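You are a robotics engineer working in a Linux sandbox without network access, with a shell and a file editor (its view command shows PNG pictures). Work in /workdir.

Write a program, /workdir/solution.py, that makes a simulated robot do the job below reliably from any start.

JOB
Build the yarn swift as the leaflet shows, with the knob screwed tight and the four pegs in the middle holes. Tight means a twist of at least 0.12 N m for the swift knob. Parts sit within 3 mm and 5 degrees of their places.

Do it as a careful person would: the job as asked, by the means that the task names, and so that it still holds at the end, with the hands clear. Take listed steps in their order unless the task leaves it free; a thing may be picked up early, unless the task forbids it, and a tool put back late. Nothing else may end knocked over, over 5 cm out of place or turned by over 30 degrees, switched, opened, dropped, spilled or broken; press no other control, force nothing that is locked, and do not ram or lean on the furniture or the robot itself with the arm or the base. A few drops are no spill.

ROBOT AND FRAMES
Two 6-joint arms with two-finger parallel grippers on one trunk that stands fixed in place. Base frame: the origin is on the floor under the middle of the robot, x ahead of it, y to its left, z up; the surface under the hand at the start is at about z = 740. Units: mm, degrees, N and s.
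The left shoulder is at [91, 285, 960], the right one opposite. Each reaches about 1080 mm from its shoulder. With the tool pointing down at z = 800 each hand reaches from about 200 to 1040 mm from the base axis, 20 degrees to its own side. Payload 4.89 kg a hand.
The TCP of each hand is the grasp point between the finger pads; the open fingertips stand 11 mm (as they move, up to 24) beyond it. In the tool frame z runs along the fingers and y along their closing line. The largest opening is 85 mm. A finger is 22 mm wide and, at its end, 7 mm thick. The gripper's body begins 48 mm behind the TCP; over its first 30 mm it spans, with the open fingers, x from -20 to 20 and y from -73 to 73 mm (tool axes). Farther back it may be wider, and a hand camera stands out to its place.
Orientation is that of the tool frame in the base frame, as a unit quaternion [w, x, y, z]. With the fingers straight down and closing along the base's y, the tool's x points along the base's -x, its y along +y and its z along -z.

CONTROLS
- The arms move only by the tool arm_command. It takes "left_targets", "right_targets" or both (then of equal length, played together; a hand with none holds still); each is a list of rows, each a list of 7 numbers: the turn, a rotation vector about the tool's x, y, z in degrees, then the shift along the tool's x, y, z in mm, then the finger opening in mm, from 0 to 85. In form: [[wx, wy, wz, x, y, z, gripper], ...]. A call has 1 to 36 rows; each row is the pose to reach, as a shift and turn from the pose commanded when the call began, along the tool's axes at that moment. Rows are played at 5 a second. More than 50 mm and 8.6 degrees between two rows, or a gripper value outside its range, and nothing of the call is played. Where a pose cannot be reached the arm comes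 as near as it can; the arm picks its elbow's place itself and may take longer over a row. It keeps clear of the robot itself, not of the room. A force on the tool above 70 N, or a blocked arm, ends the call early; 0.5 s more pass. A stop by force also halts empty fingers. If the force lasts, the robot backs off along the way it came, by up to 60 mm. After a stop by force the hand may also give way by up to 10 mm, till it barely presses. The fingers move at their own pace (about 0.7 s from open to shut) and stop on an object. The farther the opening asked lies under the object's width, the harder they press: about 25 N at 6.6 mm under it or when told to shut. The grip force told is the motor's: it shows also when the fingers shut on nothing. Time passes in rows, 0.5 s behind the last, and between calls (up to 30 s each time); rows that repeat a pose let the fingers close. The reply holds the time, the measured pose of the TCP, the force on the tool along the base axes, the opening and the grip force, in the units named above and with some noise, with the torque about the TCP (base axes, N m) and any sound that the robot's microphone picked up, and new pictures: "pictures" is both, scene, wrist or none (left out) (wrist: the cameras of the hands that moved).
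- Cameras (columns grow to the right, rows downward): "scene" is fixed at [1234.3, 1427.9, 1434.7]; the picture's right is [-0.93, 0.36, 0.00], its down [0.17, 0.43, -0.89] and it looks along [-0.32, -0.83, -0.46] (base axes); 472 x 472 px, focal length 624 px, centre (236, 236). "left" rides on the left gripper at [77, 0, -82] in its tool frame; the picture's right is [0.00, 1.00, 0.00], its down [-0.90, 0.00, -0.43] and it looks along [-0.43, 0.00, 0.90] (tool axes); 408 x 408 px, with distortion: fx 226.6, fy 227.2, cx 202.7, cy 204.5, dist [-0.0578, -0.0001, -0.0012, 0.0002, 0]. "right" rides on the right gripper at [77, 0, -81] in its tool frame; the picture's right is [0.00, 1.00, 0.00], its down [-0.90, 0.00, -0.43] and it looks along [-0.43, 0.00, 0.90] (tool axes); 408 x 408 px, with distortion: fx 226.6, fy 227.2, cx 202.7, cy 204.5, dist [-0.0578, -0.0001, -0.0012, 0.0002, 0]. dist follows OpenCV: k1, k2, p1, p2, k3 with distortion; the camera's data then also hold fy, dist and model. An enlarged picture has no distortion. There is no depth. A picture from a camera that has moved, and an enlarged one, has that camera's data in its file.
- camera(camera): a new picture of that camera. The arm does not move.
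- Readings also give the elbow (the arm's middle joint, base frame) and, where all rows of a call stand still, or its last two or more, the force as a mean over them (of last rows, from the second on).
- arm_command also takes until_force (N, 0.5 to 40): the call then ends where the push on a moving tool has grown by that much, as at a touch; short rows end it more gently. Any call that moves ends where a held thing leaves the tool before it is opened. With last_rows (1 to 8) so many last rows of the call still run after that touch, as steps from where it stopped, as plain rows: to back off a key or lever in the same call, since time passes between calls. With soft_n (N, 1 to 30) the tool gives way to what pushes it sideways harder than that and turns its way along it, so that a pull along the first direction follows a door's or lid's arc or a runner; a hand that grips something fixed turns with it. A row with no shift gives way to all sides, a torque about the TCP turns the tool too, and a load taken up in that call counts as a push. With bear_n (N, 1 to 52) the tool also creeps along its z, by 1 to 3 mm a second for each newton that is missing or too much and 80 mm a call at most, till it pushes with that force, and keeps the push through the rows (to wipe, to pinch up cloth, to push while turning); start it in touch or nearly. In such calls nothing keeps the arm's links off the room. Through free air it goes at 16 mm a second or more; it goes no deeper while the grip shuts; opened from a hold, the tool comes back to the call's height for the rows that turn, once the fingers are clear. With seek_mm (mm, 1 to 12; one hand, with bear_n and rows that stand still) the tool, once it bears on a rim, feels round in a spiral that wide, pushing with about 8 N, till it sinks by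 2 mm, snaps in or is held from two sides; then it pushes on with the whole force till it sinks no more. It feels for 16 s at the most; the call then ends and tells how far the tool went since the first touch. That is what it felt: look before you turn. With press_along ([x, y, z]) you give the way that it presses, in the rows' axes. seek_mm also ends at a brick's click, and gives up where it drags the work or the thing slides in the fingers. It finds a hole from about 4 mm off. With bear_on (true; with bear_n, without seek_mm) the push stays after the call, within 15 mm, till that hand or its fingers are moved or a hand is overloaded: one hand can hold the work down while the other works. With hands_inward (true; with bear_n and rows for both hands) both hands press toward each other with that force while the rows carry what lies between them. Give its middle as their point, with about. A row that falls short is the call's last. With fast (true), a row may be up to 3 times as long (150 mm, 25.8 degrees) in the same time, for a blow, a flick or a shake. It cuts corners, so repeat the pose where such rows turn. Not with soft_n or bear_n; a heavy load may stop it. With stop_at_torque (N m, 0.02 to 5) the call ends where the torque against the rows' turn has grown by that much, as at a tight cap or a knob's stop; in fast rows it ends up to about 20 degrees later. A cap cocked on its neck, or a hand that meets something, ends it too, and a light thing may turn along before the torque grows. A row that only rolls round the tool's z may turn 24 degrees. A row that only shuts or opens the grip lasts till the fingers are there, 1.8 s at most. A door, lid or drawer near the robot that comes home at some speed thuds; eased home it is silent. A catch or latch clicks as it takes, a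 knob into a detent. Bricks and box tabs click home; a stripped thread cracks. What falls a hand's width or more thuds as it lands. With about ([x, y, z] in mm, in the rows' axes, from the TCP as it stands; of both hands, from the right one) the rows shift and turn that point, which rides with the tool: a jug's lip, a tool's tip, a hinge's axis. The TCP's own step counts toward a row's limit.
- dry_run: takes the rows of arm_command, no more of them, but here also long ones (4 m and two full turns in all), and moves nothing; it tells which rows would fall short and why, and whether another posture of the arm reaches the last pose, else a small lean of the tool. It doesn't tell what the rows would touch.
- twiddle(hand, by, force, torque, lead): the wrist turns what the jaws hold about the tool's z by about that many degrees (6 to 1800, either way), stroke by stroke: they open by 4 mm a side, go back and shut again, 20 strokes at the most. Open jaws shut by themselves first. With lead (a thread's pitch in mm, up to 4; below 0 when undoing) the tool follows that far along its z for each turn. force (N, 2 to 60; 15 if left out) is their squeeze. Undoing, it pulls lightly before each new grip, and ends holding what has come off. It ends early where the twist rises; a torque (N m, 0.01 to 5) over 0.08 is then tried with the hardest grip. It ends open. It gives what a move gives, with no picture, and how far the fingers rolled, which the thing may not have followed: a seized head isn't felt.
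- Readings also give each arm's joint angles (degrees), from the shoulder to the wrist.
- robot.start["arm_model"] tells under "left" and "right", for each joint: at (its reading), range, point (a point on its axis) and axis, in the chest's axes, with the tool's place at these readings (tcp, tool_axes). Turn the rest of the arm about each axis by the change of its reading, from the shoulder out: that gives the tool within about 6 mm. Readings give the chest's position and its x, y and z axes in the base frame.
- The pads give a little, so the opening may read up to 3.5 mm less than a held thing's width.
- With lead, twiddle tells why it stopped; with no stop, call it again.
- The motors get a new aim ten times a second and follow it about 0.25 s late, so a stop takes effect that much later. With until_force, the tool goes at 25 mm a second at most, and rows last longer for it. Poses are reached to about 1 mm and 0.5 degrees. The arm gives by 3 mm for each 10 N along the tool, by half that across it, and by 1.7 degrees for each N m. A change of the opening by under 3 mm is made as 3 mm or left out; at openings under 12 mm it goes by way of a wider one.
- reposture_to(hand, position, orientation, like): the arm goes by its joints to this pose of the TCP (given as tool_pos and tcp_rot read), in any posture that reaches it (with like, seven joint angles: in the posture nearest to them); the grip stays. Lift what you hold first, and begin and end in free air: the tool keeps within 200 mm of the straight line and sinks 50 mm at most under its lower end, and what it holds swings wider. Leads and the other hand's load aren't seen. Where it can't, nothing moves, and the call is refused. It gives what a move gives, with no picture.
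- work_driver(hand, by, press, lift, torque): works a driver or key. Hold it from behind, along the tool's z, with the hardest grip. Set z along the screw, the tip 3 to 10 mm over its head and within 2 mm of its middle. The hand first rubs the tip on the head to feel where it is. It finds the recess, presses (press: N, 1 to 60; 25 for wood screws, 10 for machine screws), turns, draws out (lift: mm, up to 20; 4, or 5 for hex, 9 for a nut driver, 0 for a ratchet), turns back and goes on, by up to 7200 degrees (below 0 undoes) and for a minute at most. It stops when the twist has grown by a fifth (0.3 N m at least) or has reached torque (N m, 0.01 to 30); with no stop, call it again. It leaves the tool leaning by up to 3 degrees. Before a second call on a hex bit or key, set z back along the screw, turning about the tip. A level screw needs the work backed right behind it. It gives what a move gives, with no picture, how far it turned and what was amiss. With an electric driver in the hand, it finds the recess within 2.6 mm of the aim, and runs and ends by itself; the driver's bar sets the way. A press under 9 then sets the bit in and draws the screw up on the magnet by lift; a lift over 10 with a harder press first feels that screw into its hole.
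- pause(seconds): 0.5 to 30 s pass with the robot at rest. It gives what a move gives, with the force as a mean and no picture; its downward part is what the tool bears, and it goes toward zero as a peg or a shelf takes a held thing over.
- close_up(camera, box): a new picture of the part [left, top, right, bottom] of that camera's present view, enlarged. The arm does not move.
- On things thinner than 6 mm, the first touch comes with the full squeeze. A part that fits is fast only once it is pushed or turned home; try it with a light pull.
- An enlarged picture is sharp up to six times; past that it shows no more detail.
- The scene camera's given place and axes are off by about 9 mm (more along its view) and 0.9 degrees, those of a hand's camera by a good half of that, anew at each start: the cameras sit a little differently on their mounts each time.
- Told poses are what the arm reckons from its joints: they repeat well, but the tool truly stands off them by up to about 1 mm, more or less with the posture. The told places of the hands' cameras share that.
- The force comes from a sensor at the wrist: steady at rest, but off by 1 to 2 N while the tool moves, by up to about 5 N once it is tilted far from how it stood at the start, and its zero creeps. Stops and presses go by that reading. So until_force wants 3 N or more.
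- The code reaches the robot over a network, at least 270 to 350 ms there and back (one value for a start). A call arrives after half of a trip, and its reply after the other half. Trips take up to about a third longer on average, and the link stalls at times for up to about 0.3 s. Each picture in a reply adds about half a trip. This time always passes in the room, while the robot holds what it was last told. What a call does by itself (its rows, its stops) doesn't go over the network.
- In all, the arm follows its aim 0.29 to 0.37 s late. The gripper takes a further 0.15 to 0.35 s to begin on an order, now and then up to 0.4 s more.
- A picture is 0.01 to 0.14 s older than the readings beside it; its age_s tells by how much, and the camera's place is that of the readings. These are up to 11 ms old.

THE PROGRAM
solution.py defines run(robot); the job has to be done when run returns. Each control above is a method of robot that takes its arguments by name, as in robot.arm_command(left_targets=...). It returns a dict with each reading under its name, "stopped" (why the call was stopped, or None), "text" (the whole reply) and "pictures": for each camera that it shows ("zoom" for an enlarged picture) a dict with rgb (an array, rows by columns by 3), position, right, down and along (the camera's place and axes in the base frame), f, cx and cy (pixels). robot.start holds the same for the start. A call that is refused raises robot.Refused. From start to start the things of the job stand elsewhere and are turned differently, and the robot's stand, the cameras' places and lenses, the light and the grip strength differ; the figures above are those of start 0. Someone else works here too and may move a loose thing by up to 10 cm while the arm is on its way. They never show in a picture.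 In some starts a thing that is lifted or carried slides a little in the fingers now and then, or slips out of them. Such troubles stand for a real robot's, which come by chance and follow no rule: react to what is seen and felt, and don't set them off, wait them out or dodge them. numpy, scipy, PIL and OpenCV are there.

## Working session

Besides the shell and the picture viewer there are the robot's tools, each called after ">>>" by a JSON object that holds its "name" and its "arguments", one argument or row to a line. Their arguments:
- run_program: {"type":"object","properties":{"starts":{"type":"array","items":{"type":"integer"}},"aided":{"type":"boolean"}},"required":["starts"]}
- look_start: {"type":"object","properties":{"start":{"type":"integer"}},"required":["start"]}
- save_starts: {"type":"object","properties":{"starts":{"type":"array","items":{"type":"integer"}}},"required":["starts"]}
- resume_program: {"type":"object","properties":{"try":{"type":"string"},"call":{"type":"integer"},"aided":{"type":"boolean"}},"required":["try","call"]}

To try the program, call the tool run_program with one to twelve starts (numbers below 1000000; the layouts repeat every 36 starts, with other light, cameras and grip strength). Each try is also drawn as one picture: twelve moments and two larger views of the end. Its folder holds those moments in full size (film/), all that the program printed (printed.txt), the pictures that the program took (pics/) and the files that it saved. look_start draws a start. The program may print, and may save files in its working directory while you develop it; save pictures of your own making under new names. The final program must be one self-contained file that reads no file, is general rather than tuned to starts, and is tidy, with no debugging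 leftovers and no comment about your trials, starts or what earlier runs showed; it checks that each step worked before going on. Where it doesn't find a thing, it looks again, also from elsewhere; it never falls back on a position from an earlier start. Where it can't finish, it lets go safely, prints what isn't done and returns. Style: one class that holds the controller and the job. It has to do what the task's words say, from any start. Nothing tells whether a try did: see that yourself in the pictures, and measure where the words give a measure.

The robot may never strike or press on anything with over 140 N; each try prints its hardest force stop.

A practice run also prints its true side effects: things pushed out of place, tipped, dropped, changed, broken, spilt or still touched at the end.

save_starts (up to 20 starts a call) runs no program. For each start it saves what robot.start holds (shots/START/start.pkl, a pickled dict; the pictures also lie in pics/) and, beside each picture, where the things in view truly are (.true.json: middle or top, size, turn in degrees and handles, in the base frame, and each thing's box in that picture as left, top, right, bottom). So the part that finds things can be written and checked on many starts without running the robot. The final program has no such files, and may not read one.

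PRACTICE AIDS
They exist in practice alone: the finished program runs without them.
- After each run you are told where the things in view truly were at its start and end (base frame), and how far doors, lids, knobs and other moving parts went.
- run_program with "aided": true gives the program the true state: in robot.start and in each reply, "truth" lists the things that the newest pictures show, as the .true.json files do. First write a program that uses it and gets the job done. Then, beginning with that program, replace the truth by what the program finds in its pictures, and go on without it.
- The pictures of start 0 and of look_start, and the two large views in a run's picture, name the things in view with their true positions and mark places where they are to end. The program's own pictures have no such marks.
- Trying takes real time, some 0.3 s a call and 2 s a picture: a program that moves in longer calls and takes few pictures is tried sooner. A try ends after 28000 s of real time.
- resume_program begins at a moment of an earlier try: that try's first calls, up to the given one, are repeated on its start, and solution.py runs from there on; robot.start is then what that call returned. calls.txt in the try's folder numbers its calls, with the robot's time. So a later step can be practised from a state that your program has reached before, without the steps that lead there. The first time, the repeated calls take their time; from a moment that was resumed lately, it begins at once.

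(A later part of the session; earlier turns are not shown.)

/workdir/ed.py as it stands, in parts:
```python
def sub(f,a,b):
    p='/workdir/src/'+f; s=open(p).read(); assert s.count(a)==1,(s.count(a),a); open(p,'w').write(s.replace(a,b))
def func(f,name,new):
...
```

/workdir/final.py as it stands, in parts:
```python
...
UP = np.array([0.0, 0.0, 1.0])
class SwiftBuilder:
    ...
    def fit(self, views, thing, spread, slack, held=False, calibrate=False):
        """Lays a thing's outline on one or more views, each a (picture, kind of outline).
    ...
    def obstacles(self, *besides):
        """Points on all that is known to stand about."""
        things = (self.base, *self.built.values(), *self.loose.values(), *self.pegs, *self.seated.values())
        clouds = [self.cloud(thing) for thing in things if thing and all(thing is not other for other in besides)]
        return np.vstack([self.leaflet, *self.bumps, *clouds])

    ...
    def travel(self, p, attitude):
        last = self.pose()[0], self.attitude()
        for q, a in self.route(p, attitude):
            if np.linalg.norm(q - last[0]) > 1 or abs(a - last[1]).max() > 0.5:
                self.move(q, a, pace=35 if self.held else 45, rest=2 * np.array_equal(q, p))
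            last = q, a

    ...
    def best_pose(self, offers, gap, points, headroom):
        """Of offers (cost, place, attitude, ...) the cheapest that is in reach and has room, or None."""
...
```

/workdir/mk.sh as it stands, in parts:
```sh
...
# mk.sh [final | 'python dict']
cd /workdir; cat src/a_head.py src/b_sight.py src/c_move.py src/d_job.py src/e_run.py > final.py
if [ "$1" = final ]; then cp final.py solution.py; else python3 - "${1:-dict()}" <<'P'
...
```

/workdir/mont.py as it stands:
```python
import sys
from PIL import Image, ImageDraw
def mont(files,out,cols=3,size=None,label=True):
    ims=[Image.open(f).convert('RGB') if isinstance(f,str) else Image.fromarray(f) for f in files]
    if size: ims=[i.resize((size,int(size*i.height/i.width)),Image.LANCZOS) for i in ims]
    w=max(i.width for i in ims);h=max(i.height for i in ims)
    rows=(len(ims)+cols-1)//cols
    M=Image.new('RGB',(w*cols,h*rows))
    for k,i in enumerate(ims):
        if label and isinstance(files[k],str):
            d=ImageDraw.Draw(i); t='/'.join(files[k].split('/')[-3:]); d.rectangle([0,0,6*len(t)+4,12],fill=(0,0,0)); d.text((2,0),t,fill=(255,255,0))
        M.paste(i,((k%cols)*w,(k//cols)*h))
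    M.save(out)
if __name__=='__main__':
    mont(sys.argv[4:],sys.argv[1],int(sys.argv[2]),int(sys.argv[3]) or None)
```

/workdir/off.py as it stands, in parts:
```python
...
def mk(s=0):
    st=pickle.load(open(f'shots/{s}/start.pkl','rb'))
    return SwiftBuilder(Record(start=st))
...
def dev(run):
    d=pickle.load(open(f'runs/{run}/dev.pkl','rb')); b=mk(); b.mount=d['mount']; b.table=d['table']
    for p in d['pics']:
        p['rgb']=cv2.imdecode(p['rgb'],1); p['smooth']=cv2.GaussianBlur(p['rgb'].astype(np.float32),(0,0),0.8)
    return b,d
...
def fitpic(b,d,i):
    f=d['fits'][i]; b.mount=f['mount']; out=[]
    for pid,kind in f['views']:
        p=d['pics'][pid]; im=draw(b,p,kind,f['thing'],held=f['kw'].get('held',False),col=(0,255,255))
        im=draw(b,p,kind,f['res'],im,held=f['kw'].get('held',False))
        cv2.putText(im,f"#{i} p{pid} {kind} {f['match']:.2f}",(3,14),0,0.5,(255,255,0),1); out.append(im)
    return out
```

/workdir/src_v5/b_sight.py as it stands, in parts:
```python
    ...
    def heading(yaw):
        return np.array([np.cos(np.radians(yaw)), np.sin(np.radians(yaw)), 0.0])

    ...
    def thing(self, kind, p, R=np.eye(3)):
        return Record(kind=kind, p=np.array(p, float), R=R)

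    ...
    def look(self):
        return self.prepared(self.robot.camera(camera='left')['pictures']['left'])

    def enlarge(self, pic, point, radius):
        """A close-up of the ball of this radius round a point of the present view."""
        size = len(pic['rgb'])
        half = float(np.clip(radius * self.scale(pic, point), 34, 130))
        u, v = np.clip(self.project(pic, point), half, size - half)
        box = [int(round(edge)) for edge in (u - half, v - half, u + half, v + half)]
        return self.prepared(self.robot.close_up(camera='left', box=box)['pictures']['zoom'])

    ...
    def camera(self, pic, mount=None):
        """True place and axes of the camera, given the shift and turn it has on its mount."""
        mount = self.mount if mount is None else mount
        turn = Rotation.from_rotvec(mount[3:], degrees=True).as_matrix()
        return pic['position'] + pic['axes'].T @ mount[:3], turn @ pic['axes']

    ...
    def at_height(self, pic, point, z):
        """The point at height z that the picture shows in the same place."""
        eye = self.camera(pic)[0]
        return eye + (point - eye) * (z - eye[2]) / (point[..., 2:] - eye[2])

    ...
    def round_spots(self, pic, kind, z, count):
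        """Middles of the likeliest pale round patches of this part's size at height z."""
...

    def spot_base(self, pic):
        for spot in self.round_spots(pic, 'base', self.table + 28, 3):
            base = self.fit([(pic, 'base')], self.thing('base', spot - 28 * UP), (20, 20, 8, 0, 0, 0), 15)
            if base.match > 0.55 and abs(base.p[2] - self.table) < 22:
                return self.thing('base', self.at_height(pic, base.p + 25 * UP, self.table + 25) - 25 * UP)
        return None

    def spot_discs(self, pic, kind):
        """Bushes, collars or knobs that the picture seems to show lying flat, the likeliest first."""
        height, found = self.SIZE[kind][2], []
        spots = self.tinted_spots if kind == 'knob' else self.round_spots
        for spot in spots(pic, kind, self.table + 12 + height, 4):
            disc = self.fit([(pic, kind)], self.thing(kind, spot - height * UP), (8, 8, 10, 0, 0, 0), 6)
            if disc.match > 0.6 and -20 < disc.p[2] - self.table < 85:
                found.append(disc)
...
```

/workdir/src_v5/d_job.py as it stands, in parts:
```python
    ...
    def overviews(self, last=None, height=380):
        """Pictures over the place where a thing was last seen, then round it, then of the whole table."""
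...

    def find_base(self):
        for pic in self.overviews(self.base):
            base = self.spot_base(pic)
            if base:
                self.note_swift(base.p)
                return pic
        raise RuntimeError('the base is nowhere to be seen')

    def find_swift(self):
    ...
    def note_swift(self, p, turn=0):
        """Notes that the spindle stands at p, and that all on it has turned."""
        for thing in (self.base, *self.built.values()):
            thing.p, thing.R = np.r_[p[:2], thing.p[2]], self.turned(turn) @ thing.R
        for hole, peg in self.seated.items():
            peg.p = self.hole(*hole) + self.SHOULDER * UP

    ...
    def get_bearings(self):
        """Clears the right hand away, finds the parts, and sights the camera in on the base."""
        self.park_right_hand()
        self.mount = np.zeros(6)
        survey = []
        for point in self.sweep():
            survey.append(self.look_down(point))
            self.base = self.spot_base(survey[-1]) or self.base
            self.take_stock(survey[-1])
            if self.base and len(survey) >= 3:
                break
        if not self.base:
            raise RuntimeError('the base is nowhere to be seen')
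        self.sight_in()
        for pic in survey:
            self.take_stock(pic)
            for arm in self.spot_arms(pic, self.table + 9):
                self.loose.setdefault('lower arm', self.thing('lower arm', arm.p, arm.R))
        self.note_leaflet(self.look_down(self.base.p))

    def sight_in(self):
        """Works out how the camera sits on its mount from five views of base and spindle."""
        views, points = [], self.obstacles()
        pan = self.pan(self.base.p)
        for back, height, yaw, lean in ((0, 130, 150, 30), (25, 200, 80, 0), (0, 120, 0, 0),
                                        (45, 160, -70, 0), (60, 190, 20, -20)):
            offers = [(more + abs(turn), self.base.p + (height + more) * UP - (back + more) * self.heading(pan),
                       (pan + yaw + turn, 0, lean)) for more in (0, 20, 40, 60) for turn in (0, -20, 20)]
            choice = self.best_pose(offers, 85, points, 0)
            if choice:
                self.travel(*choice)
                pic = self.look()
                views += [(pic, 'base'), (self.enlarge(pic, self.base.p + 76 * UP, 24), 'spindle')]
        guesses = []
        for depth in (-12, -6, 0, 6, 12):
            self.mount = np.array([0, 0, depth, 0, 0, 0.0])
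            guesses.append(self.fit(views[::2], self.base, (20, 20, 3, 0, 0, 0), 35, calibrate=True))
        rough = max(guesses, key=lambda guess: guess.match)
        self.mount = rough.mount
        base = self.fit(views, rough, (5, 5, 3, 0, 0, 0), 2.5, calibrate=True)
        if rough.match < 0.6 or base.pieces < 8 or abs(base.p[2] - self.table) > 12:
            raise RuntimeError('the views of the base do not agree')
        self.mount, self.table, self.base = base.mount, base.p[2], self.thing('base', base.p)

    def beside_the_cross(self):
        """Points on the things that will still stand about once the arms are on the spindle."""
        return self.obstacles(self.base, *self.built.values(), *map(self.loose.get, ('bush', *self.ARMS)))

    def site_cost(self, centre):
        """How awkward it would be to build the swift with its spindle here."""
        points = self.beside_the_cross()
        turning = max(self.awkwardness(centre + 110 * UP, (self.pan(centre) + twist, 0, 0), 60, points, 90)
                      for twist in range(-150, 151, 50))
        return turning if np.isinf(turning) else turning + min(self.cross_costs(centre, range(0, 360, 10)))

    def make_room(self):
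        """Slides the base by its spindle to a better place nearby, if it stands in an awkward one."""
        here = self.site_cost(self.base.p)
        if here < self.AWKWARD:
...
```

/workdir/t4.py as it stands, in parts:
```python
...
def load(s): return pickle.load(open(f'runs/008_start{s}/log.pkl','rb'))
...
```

>>> {"name": "run_program", "arguments": {
  "starts": [108,109,110,111,112,113,114,115]
}}

```text
start 108: the program ran to its end; ended at 1030 s after 486 calls; force stops 0; side effects: swift knob on the floor; picture: runs/048_start108/film.png
truly, at the start (base frame, mm): swift base middle [832.0, 268.0, 780.0], turned -156.0 degrees; nylon bush middle [548.0, 175.0, 767.0], turned -131.0 degrees; swift arm middle [1105.0, 527.0, 758.0], turned -60.0 degrees; swift arm middle [1047.0, 493.0, 758.0], turned -60.0 degrees; brass collar middle [505.0, 125.0, 764.0], turned -131.0 degrees; swift peg middle [606.0, 135.0, 810.0], turned -131.0 degrees; swift peg middle [610.0, 70.0, 810.0], turned -131.0 degrees; swift peg middle [546.0, 65.0, 810.0], turned -131.0 degrees; swift peg middle [550.0, 1.0, 810.0], turned -131.0 degrees; swift knob middle [466.0, 79.0, 771.0], turned -131.0 degrees; swift peg board middle [550.0, 92.0, 750.0], turned -131.0 degrees
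truly, at the end (base frame, mm): swift base middle [832.0, 268.0, 780.0], turned -156.0 degrees; nylon bush middle [833.0, 268.0, 779.0], turned -135.0 degrees; swift arm middle [833.0, 268.0, 795.0], turned -60.0 degrees; swift arm middle [832.0, 268.0, 795.0], turned 30.0 degrees; brass collar middle [832.0, 268.0, 808.0], turned -103.0 degrees; swift peg middle [606.0, 135.0, 810.0], turned -131.0 degrees; swift peg middle [610.0, 70.0, 810.0], turned -131.0 degrees; swift peg middle [546.0, 65.0, 810.0], turned -131.0 degrees; swift peg middle [550.0, 1.0, 810.0], turned -131.0 degrees; swift knob middle [647.0, 118.0, 14.0], turned 36.0 degrees; swift peg board middle [550.0, 92.0, 750.0], turned -131.0 degrees
knob screwed tight: the knob has left the fingers
knob screwed tight: the knob is nowhere to be seen
knob screwed tight: the knob is nowhere to be seen
knob screwed tight: the knob is nowhere to be seen
knob screwed tight: the knob is nowhere to be seen
knob screwed tight: the knob is nowhere to be seen
knob screwed tight: the knob is nowhere to be seen
knob screwed tight: the knob is nowhere to be seen
not done: knob screwed tight; peg 1 in a middle hole; peg 2 in a middle hole; peg 3 in a middle hole; peg 4 in a middle hole

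start 109: the program ran to its end; ended at 939 s after 385 calls; force stops 0; side effects: none; picture: runs/048_start109/film.png
truly, at the start (base frame, mm): swift base middle [869.0, 260.0, 780.0], turned -145.0 degrees; nylon bush middle [565.0, 165.0, 767.0], turned -131.0 degrees; swift arm middle [1114.0, 479.0, 758.0], turned -49.0 degrees; swift arm middle [1062.0, 435.0, 758.0], turned -49.0 degrees; brass collar middle [522.0, 115.0, 764.0], turned -131.0 degrees; swift peg middle [623.0, 124.0, 810.0], turned -131.0 degrees; swift peg middle [626.0, 60.0, 810.0], turned -131.0 degrees; swift peg middle [562.0, 54.0, 810.0], turned -131.0 degrees; swift peg middle [566.0, -10.0, 810.0], turned -131.0 degrees; swift knob middle [482.0, 70.0, 771.0], turned -131.0 degrees; swift peg board middle [566.0, 82.0, 750.0], turned -131.0 degrees; yarn swift leaflet middle [981.0, -10.0, 873.0], turned -146.0 degrees
truly, at the end (base frame, mm): swift base middle [869.0, 261.0, 780.0], turned -148.0 degrees; nylon bush middle [869.0, 260.0, 779.0], turned -145.0 degrees; swift arm middle [869.0, 261.0, 795.0], turned -47.0 degrees; swift arm middle [869.0, 260.0, 795.0], turned 43.0 degrees; brass collar middle [869.0, 261.0, 808.0], turned -180.0 degrees; swift peg middle [777.0, 360.0, 853.0], turned -130.0 degrees; swift peg middle [770.0, 169.0, 854.0], turned -126.0 degrees; swift peg middle [961.0, 161.0, 854.0], turned 160.0 degrees; swift peg middle [968.0, 352.0, 853.0], turned 137.0 degrees; swift knob middle [869.0, 261.0, 825.0], turned -165.0 degrees; swift peg board middle [566.0, 82.0, 750.0], turned -131.0 degrees
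bush on the spindle: the bush has left the fingers
The swift is built.

start 110: the program ran to its end; ended at 1039 s after 441 calls; force stops 0; side effects: none; picture: runs/048_start110/film.png
truly, at the start (base frame, mm): swift base middle [868.0, 371.0, 780.0], turned -169.0 degrees; nylon bush middle [577.0, 217.0, 767.0], turned -137.0 degrees; swift arm middle [1060.0, 554.0, 758.0], turned -61.0 degrees; swift arm middle [1000.0, 522.0, 758.0], turned -61.0 degrees; brass collar middle [529.0, 172.0, 764.0], turned -137.0 degrees; swift peg middle [630.0, 171.0, 810.0], turned -137.0 degrees; swift peg middle [628.0, 107.0, 810.0], turned -137.0 degrees; swift peg middle [564.0, 108.0, 810.0], turned -137.0 degrees; swift peg middle [561.0, 44.0, 810.0], turned -137.0 degrees; swift knob middle [486.0, 131.0, 771.0], turned -137.0 degrees; swift peg board middle [570.0, 135.0, 750.0], turned -137.0 degrees
truly, at the end (base frame, mm): swift base middle [868.0, 371.0, 780.0], turned -180.0 degrees; nylon bush middle [868.0, 371.0, 779.0], turned -152.0 degrees; swift arm middle [868.0, 371.0, 795.0], turned -60.0 degrees; swift arm middle [868.0, 371.0, 795.0], turned 30.0 degrees; brass collar middle [868.0, 371.0, 808.0], turned -89.0 degrees; swift peg middle [985.0, 439.0, 853.0], turned 146.0 degrees; swift peg middle [935.0, 254.0, 853.0], turned 173.0 degrees; swift peg middle [801.0, 488.0, 853.0], turned -137.0 degrees; swift peg middle [751.0, 303.0, 854.0], turned -136.0 degrees; swift knob middle [868.0, 371.0, 825.0], turned -55.0 degrees; swift peg board middle [570.0, 135.0, 750.0], turned -137.0 degrees
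bush on the spindle: the bush is no longer where it was
collar on the spindle: the collar has left the fingers
knob screwed tight: the knob has not caught its thread
knob screwed tight: the knob has not caught its thread
knob screwed tight: the knob has left the fingers
The swift is built.

start 111: the program ran to its end; ended at 788 s after 329 calls; force stops 0; side effects: none; picture: runs/048_start111/film.png
truly, at the start (base frame, mm): swift base middle [840.0, 234.0, 780.0], turned -113.0 degrees; nylon bush middle [623.0, 170.0, 767.0], turned -148.0 degrees; swift arm middle [1113.0, 487.0, 758.0], turned -53.0 degrees; swift arm middle [1059.0, 446.0, 758.0], turned -53.0 degrees; brass collar middle [567.0, 135.0, 764.0], turned -148.0 degrees; swift peg middle [666.0, 114.0, 810.0], turned -148.0 degrees; swift peg middle [651.0, 52.0, 810.0], turned -148.0 degrees; swift peg middle [588.0, 65.0, 810.0], turned -148.0 degrees; swift peg middle [573.0, 3.0, 810.0], turned -148.0 degrees; swift knob middle [516.0, 103.0, 771.0], turned -148.0 degrees; swift peg board middle [599.0, 90.0, 750.0], turned -148.0 degrees
truly, at the end (base frame, mm): swift base middle [840.0, 234.0, 780.0], turned -120.0 degrees; nylon bush middle [841.0, 234.0, 779.0], turned -156.0 degrees; swift arm middle [840.0, 234.0, 795.0], turned -73.0 degrees; swift arm middle [840.0, 234.0, 795.0], turned 17.0 degrees; brass collar middle [840.0, 234.0, 808.0], turned -115.0 degrees; swift peg middle [970.0, 273.0, 853.0], turned 138.0 degrees; swift peg middle [880.0, 105.0, 853.0], turned 164.0 degrees; swift peg middle [801.0, 363.0, 853.0], turned -147.0 degrees; swift peg middle [711.0, 194.0, 853.0], turned -147.0 degrees; swift knob middle [840.0, 234.0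, 825.0], turned 89.0 degrees; swift peg board middle [599.0, 90.0, 750.0], turned -148.0 degrees
peg 2 in a middle hole: the peg has left the fingers
The swift is built.

start 112: the program ran to its end; ended at 763 s after 385 calls; force stops 0; side effects: none; picture: runs/048_start112/film.png
truly, at the start (base frame, mm): swift base middle [833.0, 256.0, 780.0], turned -124.0 degrees; nylon bush middle [581.0, 199.0, 767.0], turned -145.0 degrees; swift arm middle [1109.0, 540.0, 758.0], turned -36.0 degrees; swift arm middle [1069.0, 485.0, 758.0], turned -36.0 degrees; brass collar middle [527.0, 161.0, 764.0], turned -145.0 degrees; swift peg middle [627.0, 146.0, 810.0], turned -145.0 degrees; swift peg middle [616.0, 82.0, 810.0], turned -145.0 degrees; swift peg middle [552.0, 93.0, 810.0], turned -145.0 degrees; swift peg middle [541.0, 29.0, 810.0], turned -145.0 degrees; swift knob middle [478.0, 126.0, 771.0], turned -145.0 degrees; swift peg board middle [562.0, 118.0, 750.0], turned -145.0 degrees
truly, at the end (base frame, mm): swift base middle [833.0, 256.0, 780.0], turned -124.0 degrees; nylon bush middle [833.0, 256.0, 779.0], turned -147.0 degrees; swift arm middle [833.0, 256.0, 795.0], turned -35.0 degrees; swift arm middle [833.0, 256.0, 795.0], turned -125.0 degrees; brass collar middle [833.0, 256.0, 808.0], turned -170.0 degrees; swift peg middle [627.0, 146.0, 810.0], turned -145.0 degrees; swift peg middle [616.0, 82.0, 810.0], turned -145.0 degrees; swift peg middle [552.0, 93.0, 810.0], turned -145.0 degrees; swift peg middle [541.0, 29.0, 810.0], turned -145.0 degrees; swift knob middle [745.0, 284.0, 754.0], turned 15.0 degrees; swift peg board middle [562.0, 118.0, 750.0], turned -145.0 degrees
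bush on the spindle: the bush is no longer where it was
knob screwed tight: the knob has left the fingers
knob screwed tight: the hand cannot get at the knob
knob screwed tight: the hand cannot get at the knob
knob screwed tight: the hand cannot get at the knob
knob screwed tight: the hand cannot get at the knob
knob screwed tight: the hand cannot get at the knob
knob screwed tight: the hand cannot get at the knob
knob screwed tight: the hand cannot get at the knob
not done: knob screwed tight; peg 1 in a middle hole; peg 2 in a middle hole; peg 3 in a middle hole; peg 4 in a middle hole

start 113: the program ran to its end; ended at 1082 s after 457 calls; force stops 0; side effects: none; picture: runs/048_start113/film.png
truly, at the start (base frame, mm): swift base middle [909.0, 347.0, 780.0], turned -142.0 degrees; nylon bush middle [613.0, 223.0, 767.0], turned -137.0 degrees; swift arm middle [1095.0, 545.0, 758.0], turned -43.0 degrees; swift arm middle [1049.0, 495.0, 758.0], turned -43.0 degrees; brass collar middle [565.0, 178.0, 764.0], turned -137.0 degrees; swift peg middle [666.0, 177.0, 810.0], turned -137.0 degrees; swift peg middle [663.0, 113.0, 810.0], turned -137.0 degrees; swift peg middle [599.0, 114.0, 810.0], turned -137.0 degrees; swift peg middle [596.0, 50.0, 810.0], turned -137.0 degrees; swift knob middle [521.0, 137.0, 771.0], turned -137.0 degrees; swift peg board middle [605.0, 141.0, 750.0], turned -137.0 degrees
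truly, at the end (base frame, mm): swift base middle [908.0, 347.0, 780.0], turned -151.0 degrees; nylon bush middle [908.0, 347.0, 779.0], turned -151.0 degrees; swift arm middle [908.0, 347.0, 795.0], turned -21.0 degrees; swift arm middle [908.0, 347.0, 795.0], turned -111.0 degrees; brass collar middle [908.0, 347.0, 808.0], turned -165.0 degrees; swift peg middle [1034.0, 298.0, 853.0], turned 114.0 degrees; swift peg middle [958.0, 473.0, 854.0], turned 170.0 degrees; swift peg middle [859.0, 222.0, 853.0], turned -136.0 degrees; swift peg middle [783.0, 397.0, 854.0], turned -137.0 degrees; swift knob middle [908.0, 347.0, 825.0], turned -50.0 degrees; swift peg board middle [605.0, 141.0, 750.0], turned -137.0 degrees
collar on the spindle: the collar is no longer where it was
collar on the spindle: the collar has left the fingers
knob screwed tight: the knob has left the fingers
The swift is built.

start 114: the program ran to its end; ended at 3341 s after 963 calls; force stops 0; side effects: none; picture: runs/048_start114/film.png
truly, at the start (base frame, mm): swift base middle [899.0, 272.0, 780.0], turned -104.0 degrees; nylon bush middle [557.0, 155.0, 767.0], turned -131.0 degrees; swift arm middle [1074.0, 489.0, 758.0], turned -54.0 degrees; swift arm middle [1018.0, 449.0, 758.0], turned -54.0 degrees; brass collar middle [514.0, 106.0, 764.0], turned -131.0 degrees; swift peg middle [615.0, 115.0, 810.0], turned -131.0 degrees; swift peg middle [618.0, 50.0, 810.0], turned -131.0 degrees; swift peg middle [554.0, 45.0, 810.0], turned -131.0 degrees; swift peg middle [557.0, -19.0, 810.0], turned -131.0 degrees; swift knob middle [474.0, 61.0, 771.0], turned -131.0 degrees; swift peg board middle [558.0, 73.0, 750.0], turned -131.0 degrees
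truly, at the end (base frame, mm): swift base middle [900.0, 310.0, 780.0], turned -114.0 degrees; nylon bush middle [900.0, 311.0, 779.0], turned -147.0 degrees; swift arm middle [900.0, 311.0, 795.0], turned -111.0 degrees; swift arm middle [900.0, 311.0, 795.0], turned -20.0 degrees; brass collar middle [900.0, 311.0, 808.0], turned -173.0 degrees; swift peg middle [942.0, 257.0, 781.0], turned -139.0 degrees; swift peg middle [1027.0, 264.0, 853.0], turned 128.0 degrees; swift peg middle [948.0, 437.0, 854.0], turned -161.0 degrees; swift peg middle [853.0, 184.0, 853.0], turned -131.0 degrees; swift knob middle [900.0, 310.0, 825.0], turned 120.0 degrees; swift peg board middle [558.0, 73.0, 750.0], turned -131.0 degrees
collar on the spindle: the collar has left the fingers
peg 1 in a middle hole: the peg has left the fingers
peg 4 in a middle hole: no peg is left in the board
peg 4 in a middle hole: no peg is left in the board
peg 4 in a middle hole: no peg is left in the board
peg 4 in a middle hole: no peg is left in the board
peg 4 in a middle hole: no peg is left in the board
peg 4 in a middle hole: no peg is left in the board
peg 4 in a middle hole: no peg is left in the board
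peg 4 in a middle hole: no peg is left in the board
not done: peg 4 in a middle hole

start 115: the program ran to its end; ended at 379 s after 178 calls; force stops 0; side effects: none; picture: runs/048_start115/film.png
truly, at the start (base frame, mm): swift base middle [830.0, 288.0, 780.0], turned -133.0 degrees; nylon bush middle [653.0, 166.0, 767.0], turned -168.0 degrees; swift arm middle [1059.0, 493.0, 758.0], turned -54.0 degrees; swift arm middle [1004.0, 453.0, 758.0], turned -54.0 degrees; brass collar middle [589.0, 153.0, 764.0], turned -168.0 degrees; swift peg middle [675.0, 99.0, 810.0], turned -168.0 degrees; swift peg middle [639.0, 46.0, 810.0], turned -168.0 degrees; swift peg middle [585.0, 80.0, 810.0], turned -168.0 degrees; swift peg middle [549.0, 27.0, 810.0], turned -168.0 degrees; swift knob middle [530.0, 140.0, 771.0], turned -168.0 degrees; swift peg board middle [604.0, 100.0, 750.0], turned -168.0 degrees
truly, at the end (base frame, mm): swift base middle [830.0, 288.0, 780.0], turned -133.0 degrees; nylon bush middle [653.0, 166.0, 767.0], turned -168.0 degrees; swift arm middle [1059.0, 493.0, 758.0], turned -54.0 degrees; swift arm middle [1004.0, 453.0, 758.0], turned -54.0 degrees; brass collar middle [589.0, 153.0, 764.0], turned -168.0 degrees; swift peg middle [675.0, 99.0, 810.0], turned -168.0 degrees; swift peg middle [639.0, 46.0, 810.0], turned -168.0 degrees; swift peg middle [585.0, 80.0, 810.0], turned -168.0 degrees; swift peg middle [549.0, 27.0, 810.0], turned -168.0 degrees; swift knob middle [530.0, 140.0, 771.0], turned -168.0 degrees; swift peg board middle [604.0, 100.0, 750.0], turned -168.0 degrees
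finding the parts: the views of the base do not agree
finding the parts: the views of the base do not agree
finding the parts: the views of the base do not agree
finding the parts: the views of the base do not agree
finding the parts: the views of the base do not agree
finding the parts: the views of the base do not agree
finding the parts: the views of the base do not agree
finding the parts: the views of the base do not agree
not done: finding the parts; bush on the spindle; lower arm on the spindle; upper arm crosswise; collar on the spindle; knob screwed tight; peg 1 in a middle hole; peg 2 in a middle hole; peg 3 in a middle hole; peg 4 in a middle hole
```

```bash
cd /workdir && grep -v ' cmd ' runs/048_start115/dev.txt | cut -c1-200 | head -40; cat off.py
```

```text
   0.0 ===== finding the parts
   4.9 right [379.2, -419.8, 1080.6] [-24.8, -28.4, 0.0, 120.0, 91.6, 89.9, -24.9] 85.3 [0.0, 0.3, 0.5] 
  45.7 fit#52 sight_in [(3, 'base'), (5, 'base')] m0.06 n0 [827.1 282.5 737.1] d [-9.8 16.9 -2.9] [0. 0. 0.]
  45.7 fit#53 sight_in [(3, 'base'), (5, 'base')] m0.15 n0 [830.8 281.8 732.4] d [-6.2 16.2 -7.6] [0. 0. 0.]
  45.7 fit#54 sight_in [(3, 'base'), (5, 'base')] m0.12 n0 [829.  284.2 735.7] d [-8.  18.5 -4.3] [0. 0. 0.]
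  45.7 fit#55 sight_in [(3, 'base'), (5, 'base')] m0.08 n0 [828.6 285.9 741.8] d [-8.3 20.3  1.8] [0. 0. 0.]
  45.7 fit#56 sight_in [(3, 'base'), (5, 'base')] m0.15 n0 [829.1 285.1 735.7] d [-7.8 19.5 -4.3] [0. 0. 0.]
  45.7 fit#57 sight_in [(3, 'base'), (4, 'spindle')] m0.00 n0 [833.1 282.5 721.7] d [  2.3   0.7 -10.8] [0. 0. 0.]
  45.7 !!!!! RuntimeError('the views of the base do not agree')
  51.2 right [380.2, -419.9, 1080.6] [-24.8, -28.2, 0.0, 119.9, 91.7, 89.9, -24.9] 85.3 [0.2, -0.3, 0.3] 
  92.4 fit#110 sight_in [(16, 'base'), (18, 'base')] m0.17 n0 [837.6 289.1 735.4] d [ 3.5 19.9 -4.6] [0. 0. 0.]
  92.4 fit#111 sight_in [(16, 'base'), (18, 'base')] m0.19 n0 [838.2 287.3 735.3] d [ 4.1 18.1 -4.7] [0. 0. 0.]
  92.4 fit#112 sight_in [(16, 'base'), (18, 'base')] m0.09 n0 [829.9 286.2 745.9] d [-4.2 17.   5.9] [0. 0. 0.]
  92.4 fit#113 sight_in [(16, 'base'), (18, 'base')] m0.09 n0 [830.  285.4 740.1] d [-4.1 16.2  0.1] [0. 0. 0.]
  92.4 fit#114 sight_in [(16, 'base'), (18, 'base')] m0.15 n0 [829.3 285.4 736.6] d [-4.8 16.3 -3.4] [0. 0. 0.]
  92.4 fit#115 sight_in [(16, 'base'), (17, 'spindle')] m0.00 n0 [839.5 288.7 734. ] d [ 1.3  1.4 -1.3] [0. 0. 0.]
  92.4 !!!!! RuntimeError('the views of the base do not agree')
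  97.8 right [380.2, -420.1, 1079.8] [-24.5, -28.2, 0.0, 120.1, 91.9, 90.3, -24.3] 85.3 [0.3, -0.2, -0.3] 
 138.7 fit#168 sight_in [(29, 'base'), (31, 'base')] m0.14 n0 [827.1 283.6 744.2] d [-9.7 17.9  4.2] [0. 0. 0.]
 138.7 fit#169 sight_in [(29, 'base'), (31, 'base')] m0.13 n0 [827.2 280.6 729.1] d [ -9.6  14.9 -10.9] [0. 0. 0.]
 138.7 fit#170 sight_in [(29, 'base'), (31, 'base')] m0.16 n0 [831.9 283.6 740.5] d [-4.9 17.9  0.5] [0. 0. 0.]
 138.7 fit#171 sight_in [(29, 'base'), (31, 'base')] m0.11 n0 [828.3 286.1 741.3] d [-8.5 20.4  1.3] [0. 0. 0.]
 138.7 fit#172 sight_in [(29, 'base'), (31, 'base')] m0.15 n0 [829.  283.5 736.3] d [-7.8 17.8 -3.7] [0. 0. 0.]
 138.7 fit#173 sight_in [(29, 'base'), (30, 'spindle')] m0.00 n0 [830.6 284.4 744.5] d [-1.3  0.8  4. ] [0. 0. 0.]
 138.7 !!!!! RuntimeError('the views of the base do not agree')
 144.1 right [380.4, -420.2, 1079.7] [-24.5, -28.1, 0.0, 120.1, 91.9, 90.3, -24.3] 85.3 [0.5, -0.1, 0.1] 
 185.2 fit#226 sight_in [(42, 'base'), (44, 'base')] m0.14 n0 [838.7 287.2 734.4] d [ 1.9 21.7 -5.6] [0. 0. 0.]
 185.2 fit#227 sight_in [(42, 'base'), (44, 'base')] m0.12 n0 [833.8 288.1 736.2] d [-3.  22.6 -3.8] [0. 0. 0.]
 185.2 fit#228 sight_in [(42, 'base'), (44, 'base')] m0.10 n0 [836.1 284.6 735.2] d [-0.8 19.1 -4.8] [0. 0. 0.]
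 185.2 fit#229 sight_in [(42, 'base'), (44, 'base')] m0.14 n0 [829.4 282.6 738.3] d [-7.5 17.1 -1.7] [0. 0. 0.]
 185.2 fit#230 sight_in [(42, 'base'), (44, 'base')] m0.12 n0 [828.5 287.5 740.8] d [-8.4 22.   0.8] [0. 0. 0.]
 185.2 fit#231 sight_in [(42, 'base'), (43, 'spindle')] m0.00 n0 [838.9 287.2 734. ] d [ 0.2 -0.1 -0.4] [0. 0. 0.]
 185.2 !!!!! RuntimeError('the views of the base do not agree')
 190.7 right [379.8, -420.0, 1080.2] [-25.0, -28.3, 0.0, 120.0, 91.6, 89.8, -25.2] 85.3 [0.3, 0.3, 0.2] 
 231.8 fit#285 sight_in [(55, 'base'), (57, 'base')] m0.17 n0 [839.4 287.2 734.3] d [ 2.9 21.9 -5.7] [0. 0. 0.]
 231.8 fit#286 sight_in [(55, 'base'), (57, 'base')] m0.19 n0 [829.7 282.1 737.8] d [-6.9 16.7 -2.2] [0. 0. 0.]
 231.8 fit#287 sight_in [(55, 'base'), (57, 'base')] m0.15 n0 [834.6 284.7 735.2] d [-2.  19.4 -4.8] [0. 0. 0.]
 231.8 fit#288 sight_in [(55, 'base'), (57, 'base')] m0.12 n0 [829.6 285.8 741.5] d [-7.  20.5  1.5] [0. 0. 0.]
 231.8 fit#289 sight_in [(55, 'base'), (57, 'base')] m0.14 n0 [829.  283.9 736.8] d [-7.6 18.6 -3.2] [0. 0. 0.]
 231.8 fit#290 sight_in [(55, 'base'), (56, 'spindle')] m0.00 n0 [826.8 282.8 740.6] d [-2.8  0.7  2.8] [0. 0. 0.]
"""offline harness: a builder without robot"""
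import pickle,json,sys
exec(open('final.py').read())
from mont import mont
def mk(s=0):
    st=pickle.load(open(f'shots/{s}/start.pkl','rb'))
    return SwiftBuilder(Record(start=st))
def things(s):
    out={}
    for c in('scene','left','right'):
        for t in json.load(open(f'shots/{s}/pics/000_{c}.true.json'))['things']:
            out[(t['name'],tuple(t['centre']))]=t
    return list(out.values())
def dev(run):
    d=pickle.load(open(f'runs/{run}/dev.pkl','rb')); b=mk(); b.mount=d['mount']; b.table=d['table']
    for p in d['pics']:
        p['rgb']=cv2.imdecode(p['rgb'],1); p['smooth']=cv2.GaussianBlur(p['rgb'].astype(np.float32),(0,0),0.8)
    return b,d
def draw(b,pic,kind,t,im=None,held=False,k=1,col=(255,0,255)):
    im=cv2.resize(pic['rgb'],None,fx=k,fy=k,interpolation=cv2.INTER_CUBIC) if im is None else im
    for _,uv,_ in b.outline(pic,kind,t.p,t.R,held=held):
        for u,v in ((uv+.5)*k-.5).round().astype(int):
            if 0<=v<im.shape[0] and 0<=u<im.shape[1]: im[v,u]=col
    return im
def fitpic(b,d,i):
    f=d['fits'][i]; b.mount=f['mount']; out=[]
    for pid,kind in f['views']:
        p=d['pics'][pid]; im=draw(b,p,kind,f['thing'],held=f['kw'].get('held',False),col=(0,255,255))
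        im=draw(b,p,kind,f['res'],im,held=f['kw'].get('held',False))
        cv2.putText(im,f"#{i} p{pid} {kind} {f['match']:.2f}",(3,14),0,0.5,(255,255,0),1); out.append(im)
    return out
```

```bash
cd /workdir && export OMP_NUM_THREADS=1 OPENBLAS_NUM_THREADS=1 && cat > t35.py <<'E'
from off import *
b,d=dev('048_start115')
for i,f in enumerate(d['fits'][:52]):
    if f['who']=='spot_base': print(i,f['views'],f['thing'].p.round(1),f['res'].p.round(1),round(f['match'],2))
ims=[]
for i,f in enumerate(d['fits'][:52]):
    if f['who']=='spot_base' and f['match']>0.5: ims+=fitpic(b,d,i)
ims=ims[:3]+fitpic(b,d,53)
mont(ims,'tmp/a.png',4)
E
python3 t35.py
```

```text
0 [(0, 'base')] [844.1 279.8 740. ] [843.5 280.  758.3] 0.87
18 [(1, 'base')] [840.4 276.  740. ] [846.  275.1 748.1] 0.52
19 [(1, 'base')] [1090.1  428.   740. ] [1097.5  411.7  740.6] 0.15
20 [(1, 'base')] [590.7  80.5 740. ] [580.   86.6 738.7] 0.18
35 [(2, 'base')] [842.  276.2 740. ] [839.4 282.1 759.3] 0.93
```

View /workdir/tmp/a.png

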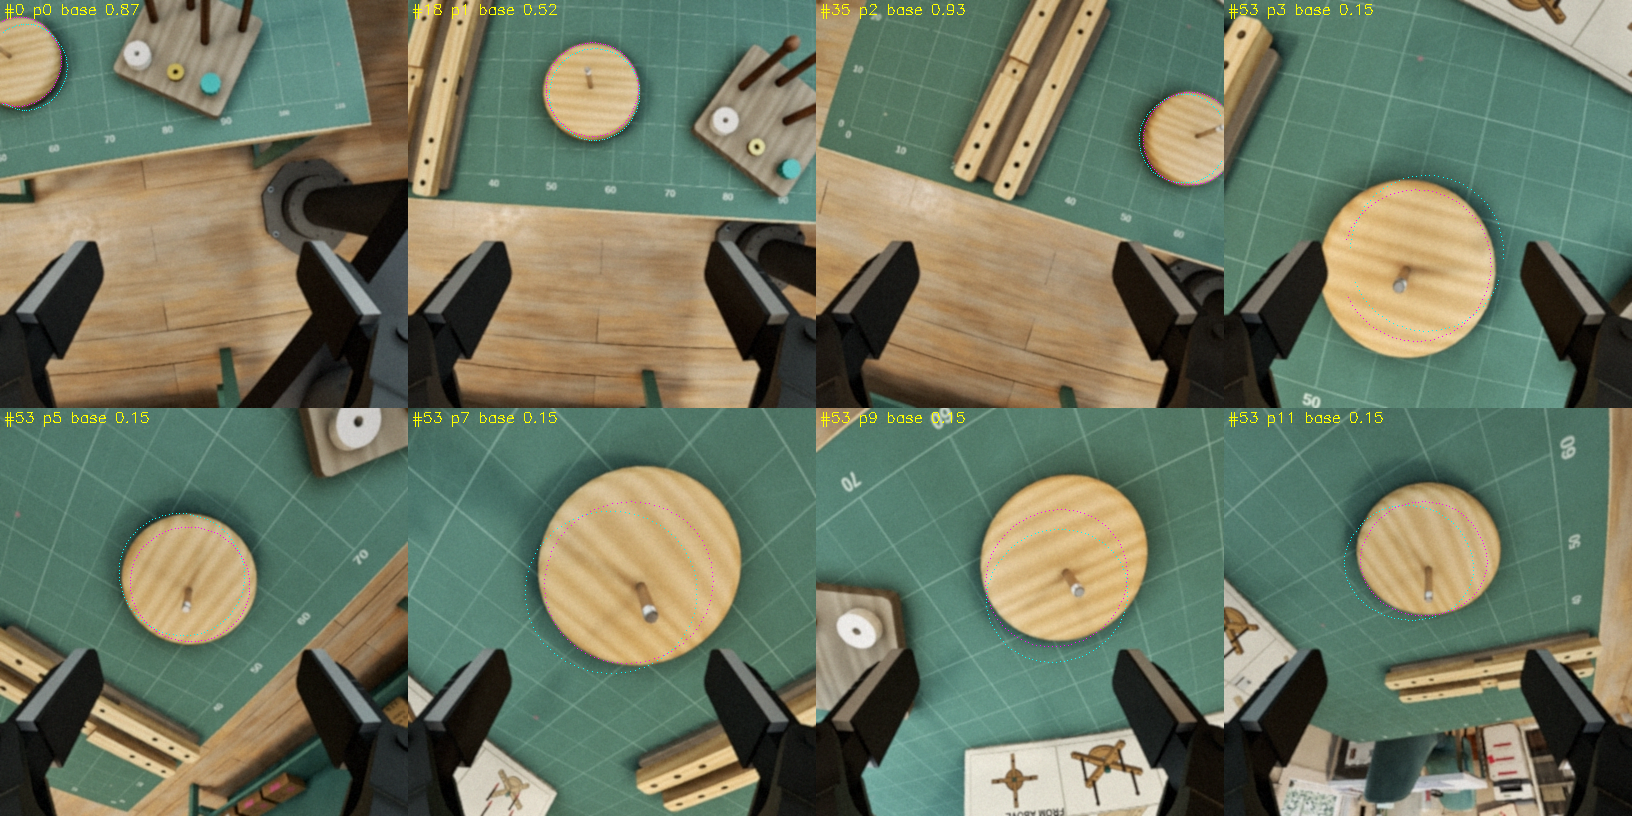

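```bash
cd /workdir && export OMP_NUM_THREADS=1 OPENBLAS_NUM_THREADS=1 && cat > t36.py <<'E'
from off import *
import glob,time
b,d=dev('048_start115')
f=d['fits'][53]; views=[(d['pics'][i],k) for i,k in f['views']]
for depth in range(0,37,4):
    b.mount=np.array([0,0,depth,0,0,0.]); t=time.time()
    r=b.fit(views,f['thing'],(20,20,3,0,0,0),35,calibrate=True)
    print(depth,round(r.match,2),r.p.round(1),r.mount.round(1),round(time.time()-t,1))
seen={}
for p in sorted(glob.glob('runs/0[2-4]*_start*/dev.pkl')):
    s=p.split('start')[1].split('/')[0]
    if s in seen: continue
    try: m=pickle.load(open(p,'rb'))['mount']
    except Exception: continue
    if np.any(m): seen[s]=m
M=np.array(list(seen.values())); print(len(M),M.mean(0).round(1),M.std(0).round(1)); print(np.sort(M[:,2]).round(0)); print(abs(M).max(0).round(1))
E
python3 t36.py
```

```text
0 0.12 [829.  284.2 735.7] [-4.   0.4  3.9  0.2 -0.8 -0.7] 0.4
4 0.15 [830.4 284.2 736. ] [-6.3  4.6  7.6 -0.4 -1.4 -0.6] 0.4
8 0.1 [829.5 285.7 743.3] [-1.3 14.1  7.6 -0.8  0.1 -0.3] 0.4
12 0.15 [829.1 285.1 735.7] [-1.7 -0.  14.3  0.7 -0.3  1.3] 0.4
16 0.95 [830.3 288.2 740.9] [ 1.2  7.9 20.1  0.5  0.   0.1] 0.4
20 0.23 [830.2 287.4 740.4] [ 0.1  8.6 20.4  0.1 -0.2  0.9] 0.4
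24 0.93 [830.3 288.1 740.9] [ 1.2  7.8 20.1  0.5  0.1  0.1] 0.4
28 0.94 [830.3 288.1 740.9] [ 1.2  7.9 20.1  0.5  0.   0.1] 0.4
32 0.11 [832.1 285.9 741.7] [ 4.   8.9 26.1  0.3  0.4  1.5] 0.4
36 0.19 [832.8 283.1 744.4] [ 3.3 11.2 28.6  0.2 -0.2  2.1] 0.4
68 [-0.5 -0.4 -0.3  0.   0.   0. ] [2.8 3.3 6.4 0.4 0.3 0.4]
[-15. -14. -13. -13. -10.  -9.  -8.  -8.  -7.  -7.  -7.  -7.  -7.  -7.
  -7.  -6.  -6.  -5.  -5.  -4.  -3.  -3.  -3.  -3.  -3.  -2.  -1.  -1.
  -1.  -1.  -1.  -1.  -1.  -0.   0.   0.   1.   1.   1.   2.   2.   2.
   3.   3.   3.   3.   3.   3.   3.   4.   4.   4.   5.   5.   6.   6.
   7.   7.   7.   7.   8.   8.   8.   9.  10.  10.  11.  12.]
[ 6.9 10.1 14.6  1.2  1.   2.4]
```

```bash
cd /workdir && export OMP_NUM_THREADS=1 OPENBLAS_NUM_THREADS=1 && cat ed.py && cat > p1.py <<'E'
from ed import *
func('b_sight.py','spot_base','''    def spot_base(self, pic):
        """The base, as far from the camera as its size in the picture suggests; or None."""
        for spot in self.round_spots(pic, 'base', self.table + 28, 3):
            fits = []
            for higher in (0, 7, -7, 14, -14, 21, -21, 28, -28):
                guess = self.thing('base', self.at_height(pic, spot, spot[2] + higher) - 28 * UP)
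                fits.append(self.fit([(pic, 'base')], guess, (20, 20, 8, 0, 0, 0), 15))
                if fits[-1].match > 0.8:
                    break
            base = max(fits, key=lambda fit: fit.match)
            if base.match > 0.55 and abs(base.p[2] - self.table) < 40:
                return base
        return None
''')
sub('d_job.py','''    def find_base(self):
        for pic in self.overviews(self.base):
            base = self.spot_base(pic)
            if base:
                self.note_swift(base.p)
                return pic
        raise RuntimeError('the base is nowhere to be seen')
''','''    def base_on_table(self, pic):
        base = self.spot_base(pic)
        return base and self.thing('base', self.at_height(pic, base.p + 25 * UP, self.table + 25) - 25 * UP)

    def find_base(self):
        for pic in self.overviews(self.base):
            base = self.base_on_table(pic)
            if base:
                self.note_swift(base.p)
                return pic
        raise RuntimeError('the base is nowhere to be seen')
''')
sub('d_job.py',"self.base = self.spot_base(survey[-1]) or self.base","self.base = self.base_on_table(survey[-1]) or self.base")
func('d_job.py','sight_in','''    def sight_in(self):
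        """Works out how the camera sits on its mount from five views of base and spindle."""
        sightings, points = [], self.obstacles()
        pan = self.pan(self.base.p)
        for back, height, yaw, lean in ((0, 130, 150, 30), (25, 200, 80, 0), (0, 120, 0, 0),
                                        (45, 160, -70, 0), (60, 190, 20, -20)):
            offers = [(more + abs(turn), self.base.p + (height + more) * UP - (back + more) * self.heading(pan),
                       (pan + yaw + turn, 0, lean)) for more in (0, 20, 40, 60) for turn in (0, -20, 20)]
            choice = self.best_pose(offers, 85, points, 0)
            if choice:
                self.travel(*choice)
                pic = self.look()
                base = self.spot_base(pic)
                if base:
                    sightings.append((pic, self.enlarge(pic, base.p + 76 * UP, 24), base.p))
        if len(sightings) < 4:
            raise RuntimeError('the base cannot be made out')
        base = self.reconcile(sightings)
        if base.pieces < 8 or abs(base.p[2] - self.table) > 12:
            raise RuntimeError('the views of the base do not agree')
        self.mount, self.table, self.base = base.mount, base.p[2], self.thing('base', base.p)

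    def reconcile(self, sightings):
        """The one base, and the camera's mount, that explain sightings (picture, close-up, apparent place)."""
        def misfit(x):
            gaps = [x[2:] / [4, 6, 6, 12, 1, 1, 1] - [self.table / 4, 0, 0, 0, 0, 0, 0]]
            for pic, _, place in sightings:
                (eye, axes), (told, told_axes) = self.camera(pic, x[3:]), self.camera(pic)
                gaps.append((axes @ (x[:3] - eye) - told_axes @ (place - told)) / [0.5, 0.5, 1.5])
            return np.concatenate(gaps)

        x = least_squares(misfit, np.r_[self.base.p, self.mount], loss='soft_l1').x
        views = [view for pic, close, _ in sightings for view in ((pic, 'base'), (close, 'spindle'))]
        self.mount = x[3:]
        base = self.fit(views[::2], self.thing('base', x[:3]), (5, 5, 3, 0, 0, 0), 4, calibrate=True)
        self.mount = base.mount
        return self.fit(views, base, (5, 5, 3, 0, 0, 0), 2.5, calibrate=True) if base.match > 0.6 else base
''')
E
python3 p1.py && ./mk.sh && cat > t37.py <<'E'
from off import *
import glob,time
rng=np.random.default_rng(int(sys.argv[1])); seen=set(); K=float(sys.argv[2]); bad=0
for p in sorted(glob.glob('runs/04[0-8]*_start*/dev.pkl'))[::-1]:
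    run=p.split('/')[1]; s=run.split('start')[1]
    if s in seen: continue
    d=pickle.load(open(p,'rb')); fs=[f for f in d['fits'] if f['who']=='sight_in' and len(f['views'])>=8]
    if not fs: continue
    seen.add(s); f=fs[-1] if s!='115' else fs[0]
    true=d['mount'] if s!='115' else np.array([1.2,7.9,20.1,.5,0,.1])
    want=rng.normal(size=6)*[3,3,6.5,.4,.4,.4]*K
    b=mk(); pics={}
    i0=f['views'][0][0]
    for i in [i0-3,i0-2,i0-1]+[i for i,_ in f['views']]:
        q=dict(d['pics'][i]); q['rgb']=cv2.imdecode(q['rgb'],1); q['smooth']=cv2.GaussianBlur(q['rgb'].astype(np.float32),(0,0),0.8)
        eye,axes=b.camera(q,true); q['axes']=Rotation.from_rotvec(-want[3:],degrees=True).as_matrix()@axes; q['position']=eye-q['axes'].T@want[:3]; pics[i]=q
    t=time.time(); sv=[b.base_on_table(pics[i]) for i in (i0-3,i0-2,i0-1)]
    ok=[x for x in sv if x]
    if not ok: print(run,'NO SURVEY',want.round(1)); bad+=1; continue
    b.base=ok[-1]; S=[]
    for (i,_),(j,_) in zip(f['views'][::2],f['views'][1::2]):
        x=b.spot_base(pics[i])
        if x: S.append((pics[i],pics[j],x.p))
    r=b.reconcile(S) if len(S)>=4 else None
    good=r is not None and r.pieces>=8 and abs(r.mount-want)[:3].max()<1.2
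    if not good: bad+=1; print(run,len(ok),len(S),want.round(1),r and (r.pieces,round(r.match,2),(r.mount-want).round(1),r.p.round(1)),round(time.time()-t,1))
print(len(seen),'bad',bad)
E
time python3 t37.py 1 2
```

```text
def sub(f,a,b):
    p='/workdir/src/'+f; s=open(p).read(); assert s.count(a)==1,(s.count(a),a); open(p,'w').write(s.replace(a,b))
def func(f,name,new):
    import re
    p='/workdir/src/'+f; s=open(p).read()
    m=re.search(r'(    @staticmethod\n)?    def '+name+r'\(.*?(?=\n\n    (?:def |@|# ---)|\n*\Z)',s,re.S); assert m,name
    new=new.strip('\n')
    if new: s=s[:m.start()]+new+s[m.end():]
    else: s=s[:m.start()]+s[m.end():].lstrip('\n')
    open(p,'w').write(s)
2048 final.py
34 bad 0
real	1m21.916s
user	1m20.322s
sys	0m0.545s
```

```bash
cd /workdir && export OMP_NUM_THREADS=1 OPENBLAS_NUM_THREADS=1 && python3 t37.py 2 2.5; python3 t37.py 3 1.5
```

```text
047_start90 2 3 [ 0.7  7.5 38.6  0.3 -0.3 -0.8] None 3.7
041_start50 3 4 [ -1.5 -15.9  12.2  -0.2  -0.3   0.9] (np.int64(8), np.float64(0.81), array([-0.3,  0.4, -1.6,  0.1, -0.1,  0.2]), array([825.1, 281.6, 741. ])) 1.3
34 bad 2
34 bad 0
```

```bash
cd /workdir && cat ctx.sh lg.sh; W=190 ./ctx.sh 048_start110 'has not caught' 9 1 | head -40; W=170 ./ctx.sh 048_start108 'FAULT drop knob' 4 4
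```

```text
#!/bin/bash
# ctx.sh run pattern before after [nth]
grep -h -m${5:-1} -B$3 -A$4 "$2" runs/$1/dev.txt | sed -e 's/  */ /g' -e "s/{'until_force': \([0-9]*\)}/uf\1/" -e 's/, /,/g' -e 's/<st\b//' -e 's/<attempt//g' | cut -c1-${W:-180}
#!/bin/bash
# lg.sh run from to
awk -v a=${2:-0} -v b=${3:-99999} '$1>=a && $1<=b' runs/$1/dev.txt | sed -e 's/  */ /g' -e "s/{'until_force': \([0-9]*\)}/uf\1/" -e 's/, /,/g' | cut -c1-${W:-200}
 473.3 fit#287 fit_built_arms [(76,'arm')] m1.00 n3 [868.3 371.1 785.1] d [ 0.2 -0.1 -1.1] [ 0. 0. -0.]
 473.3 fit#288 fit_built_arms [(76,'arm')] m1.00 n4 [868.2 371. 784.9] d [ 0.1 -0.2 -1.2] [0. 0. 0.2]
 473.3 fit#289 check_spindle [(78,'spindle')] m0.99 n1 [868.5 371.2 740.1] d [0.3 0.1 0. ] [0. 0. 0.]
 476.7 cmd line_up<start_knob<screw_knob [870.7,368.3,872.0] [125. -1. 5.] g 31.6 F [-0.5,0.4,-0.4] load [869.2 370.9 835.8] 
 478.3 cmd settle<line_up<start_knob [869.2,368.5,858.6] [125. -1. 5.] g 31.6 F [-0.1,0.0,0.1] load [867.7 371.1 822.4] 
 479.9 cmd settle<line_up<start_knob [870.1,368.4,859.5] [125. -1. 5.] g 31.6 F [0.0,-0.1,-0.3] load [868.6 371. 823.3] 
 483.0 cmd start_knob<screw_knob<build [870.2,368.7,852.2] [125. -1. 5.] g 31.6 F [0.5,-0.2,1.3] uf4 TOUCH load [868.7 371.3 816. ] 
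 489.2 cmd start_knob<screw_knob<build [869.5,374.4,852.4] [-83. -1. 5.] g 31.6 F [2.6,-0.6,3.9] {'bear_n': 4} load [869.7 371.4 816.2] 
 492.6 cmd start_knob<screw_knob<build [869.0,374.2,856.0] [-83. -1. 5.] g 31.6 F [0.6,-0.2,-1.1] uf3 load [869.1 371.3 819.8] 
 492.6 !!!!! RuntimeError('the knob has not caught its thread')
 495.0 cmd draw_back<build<run [868.7,374.0,870.2] [-83. -1. 5.] g 31.6 F [0.9,0.1,-0.7] uf10 load [868.8 371.1 834. ] 
 359.5 cmd take<take<take_disc [467.2,79.3,791.5] [40. 0. 0.] g 48.4 F [-0.1,0.1,0.5] uf5 
 361.6 cmd set_fingers<take<take [467.2,79.2,791.2] [40. 0. 0.] g 31.6 F [0.0,0.0,0.0] 
 363.4 cmd take_disc<fetch_disc<screw_knob [466.8,79.4,826.1] [40. 0. 0.] g 31.6 F [-0.4,0.4,-0.3] load [466.5 79.3 795.3] 
 365.4 cmd travel<line_up<start_knob [466.0,79.8,945.6] [40. 0. 0.] g 31.6 F [-0.2,-0.1,-0.5] load [465.7 79.7 914.8] 
 369.5 FAULT drop knob [746. 247. 865.]
 373.9 pause [746.3,246.8,895.6] 0.0 None []
 373.9 cmd travel<line_up<start_knob [746.3,246.8,895.6] [103. -0. 0.] g 0.0 F [-0.3,-0.4,-0.1] 
 373.9 !!!!! RuntimeError('the knob has left the fingers')
 376.0 cmd set_fingers<draw_back<build [746.3,246.8,895.6] [103. -0. 0.] g 30.1 F [-0.2,-0.3,-0.2] 
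```

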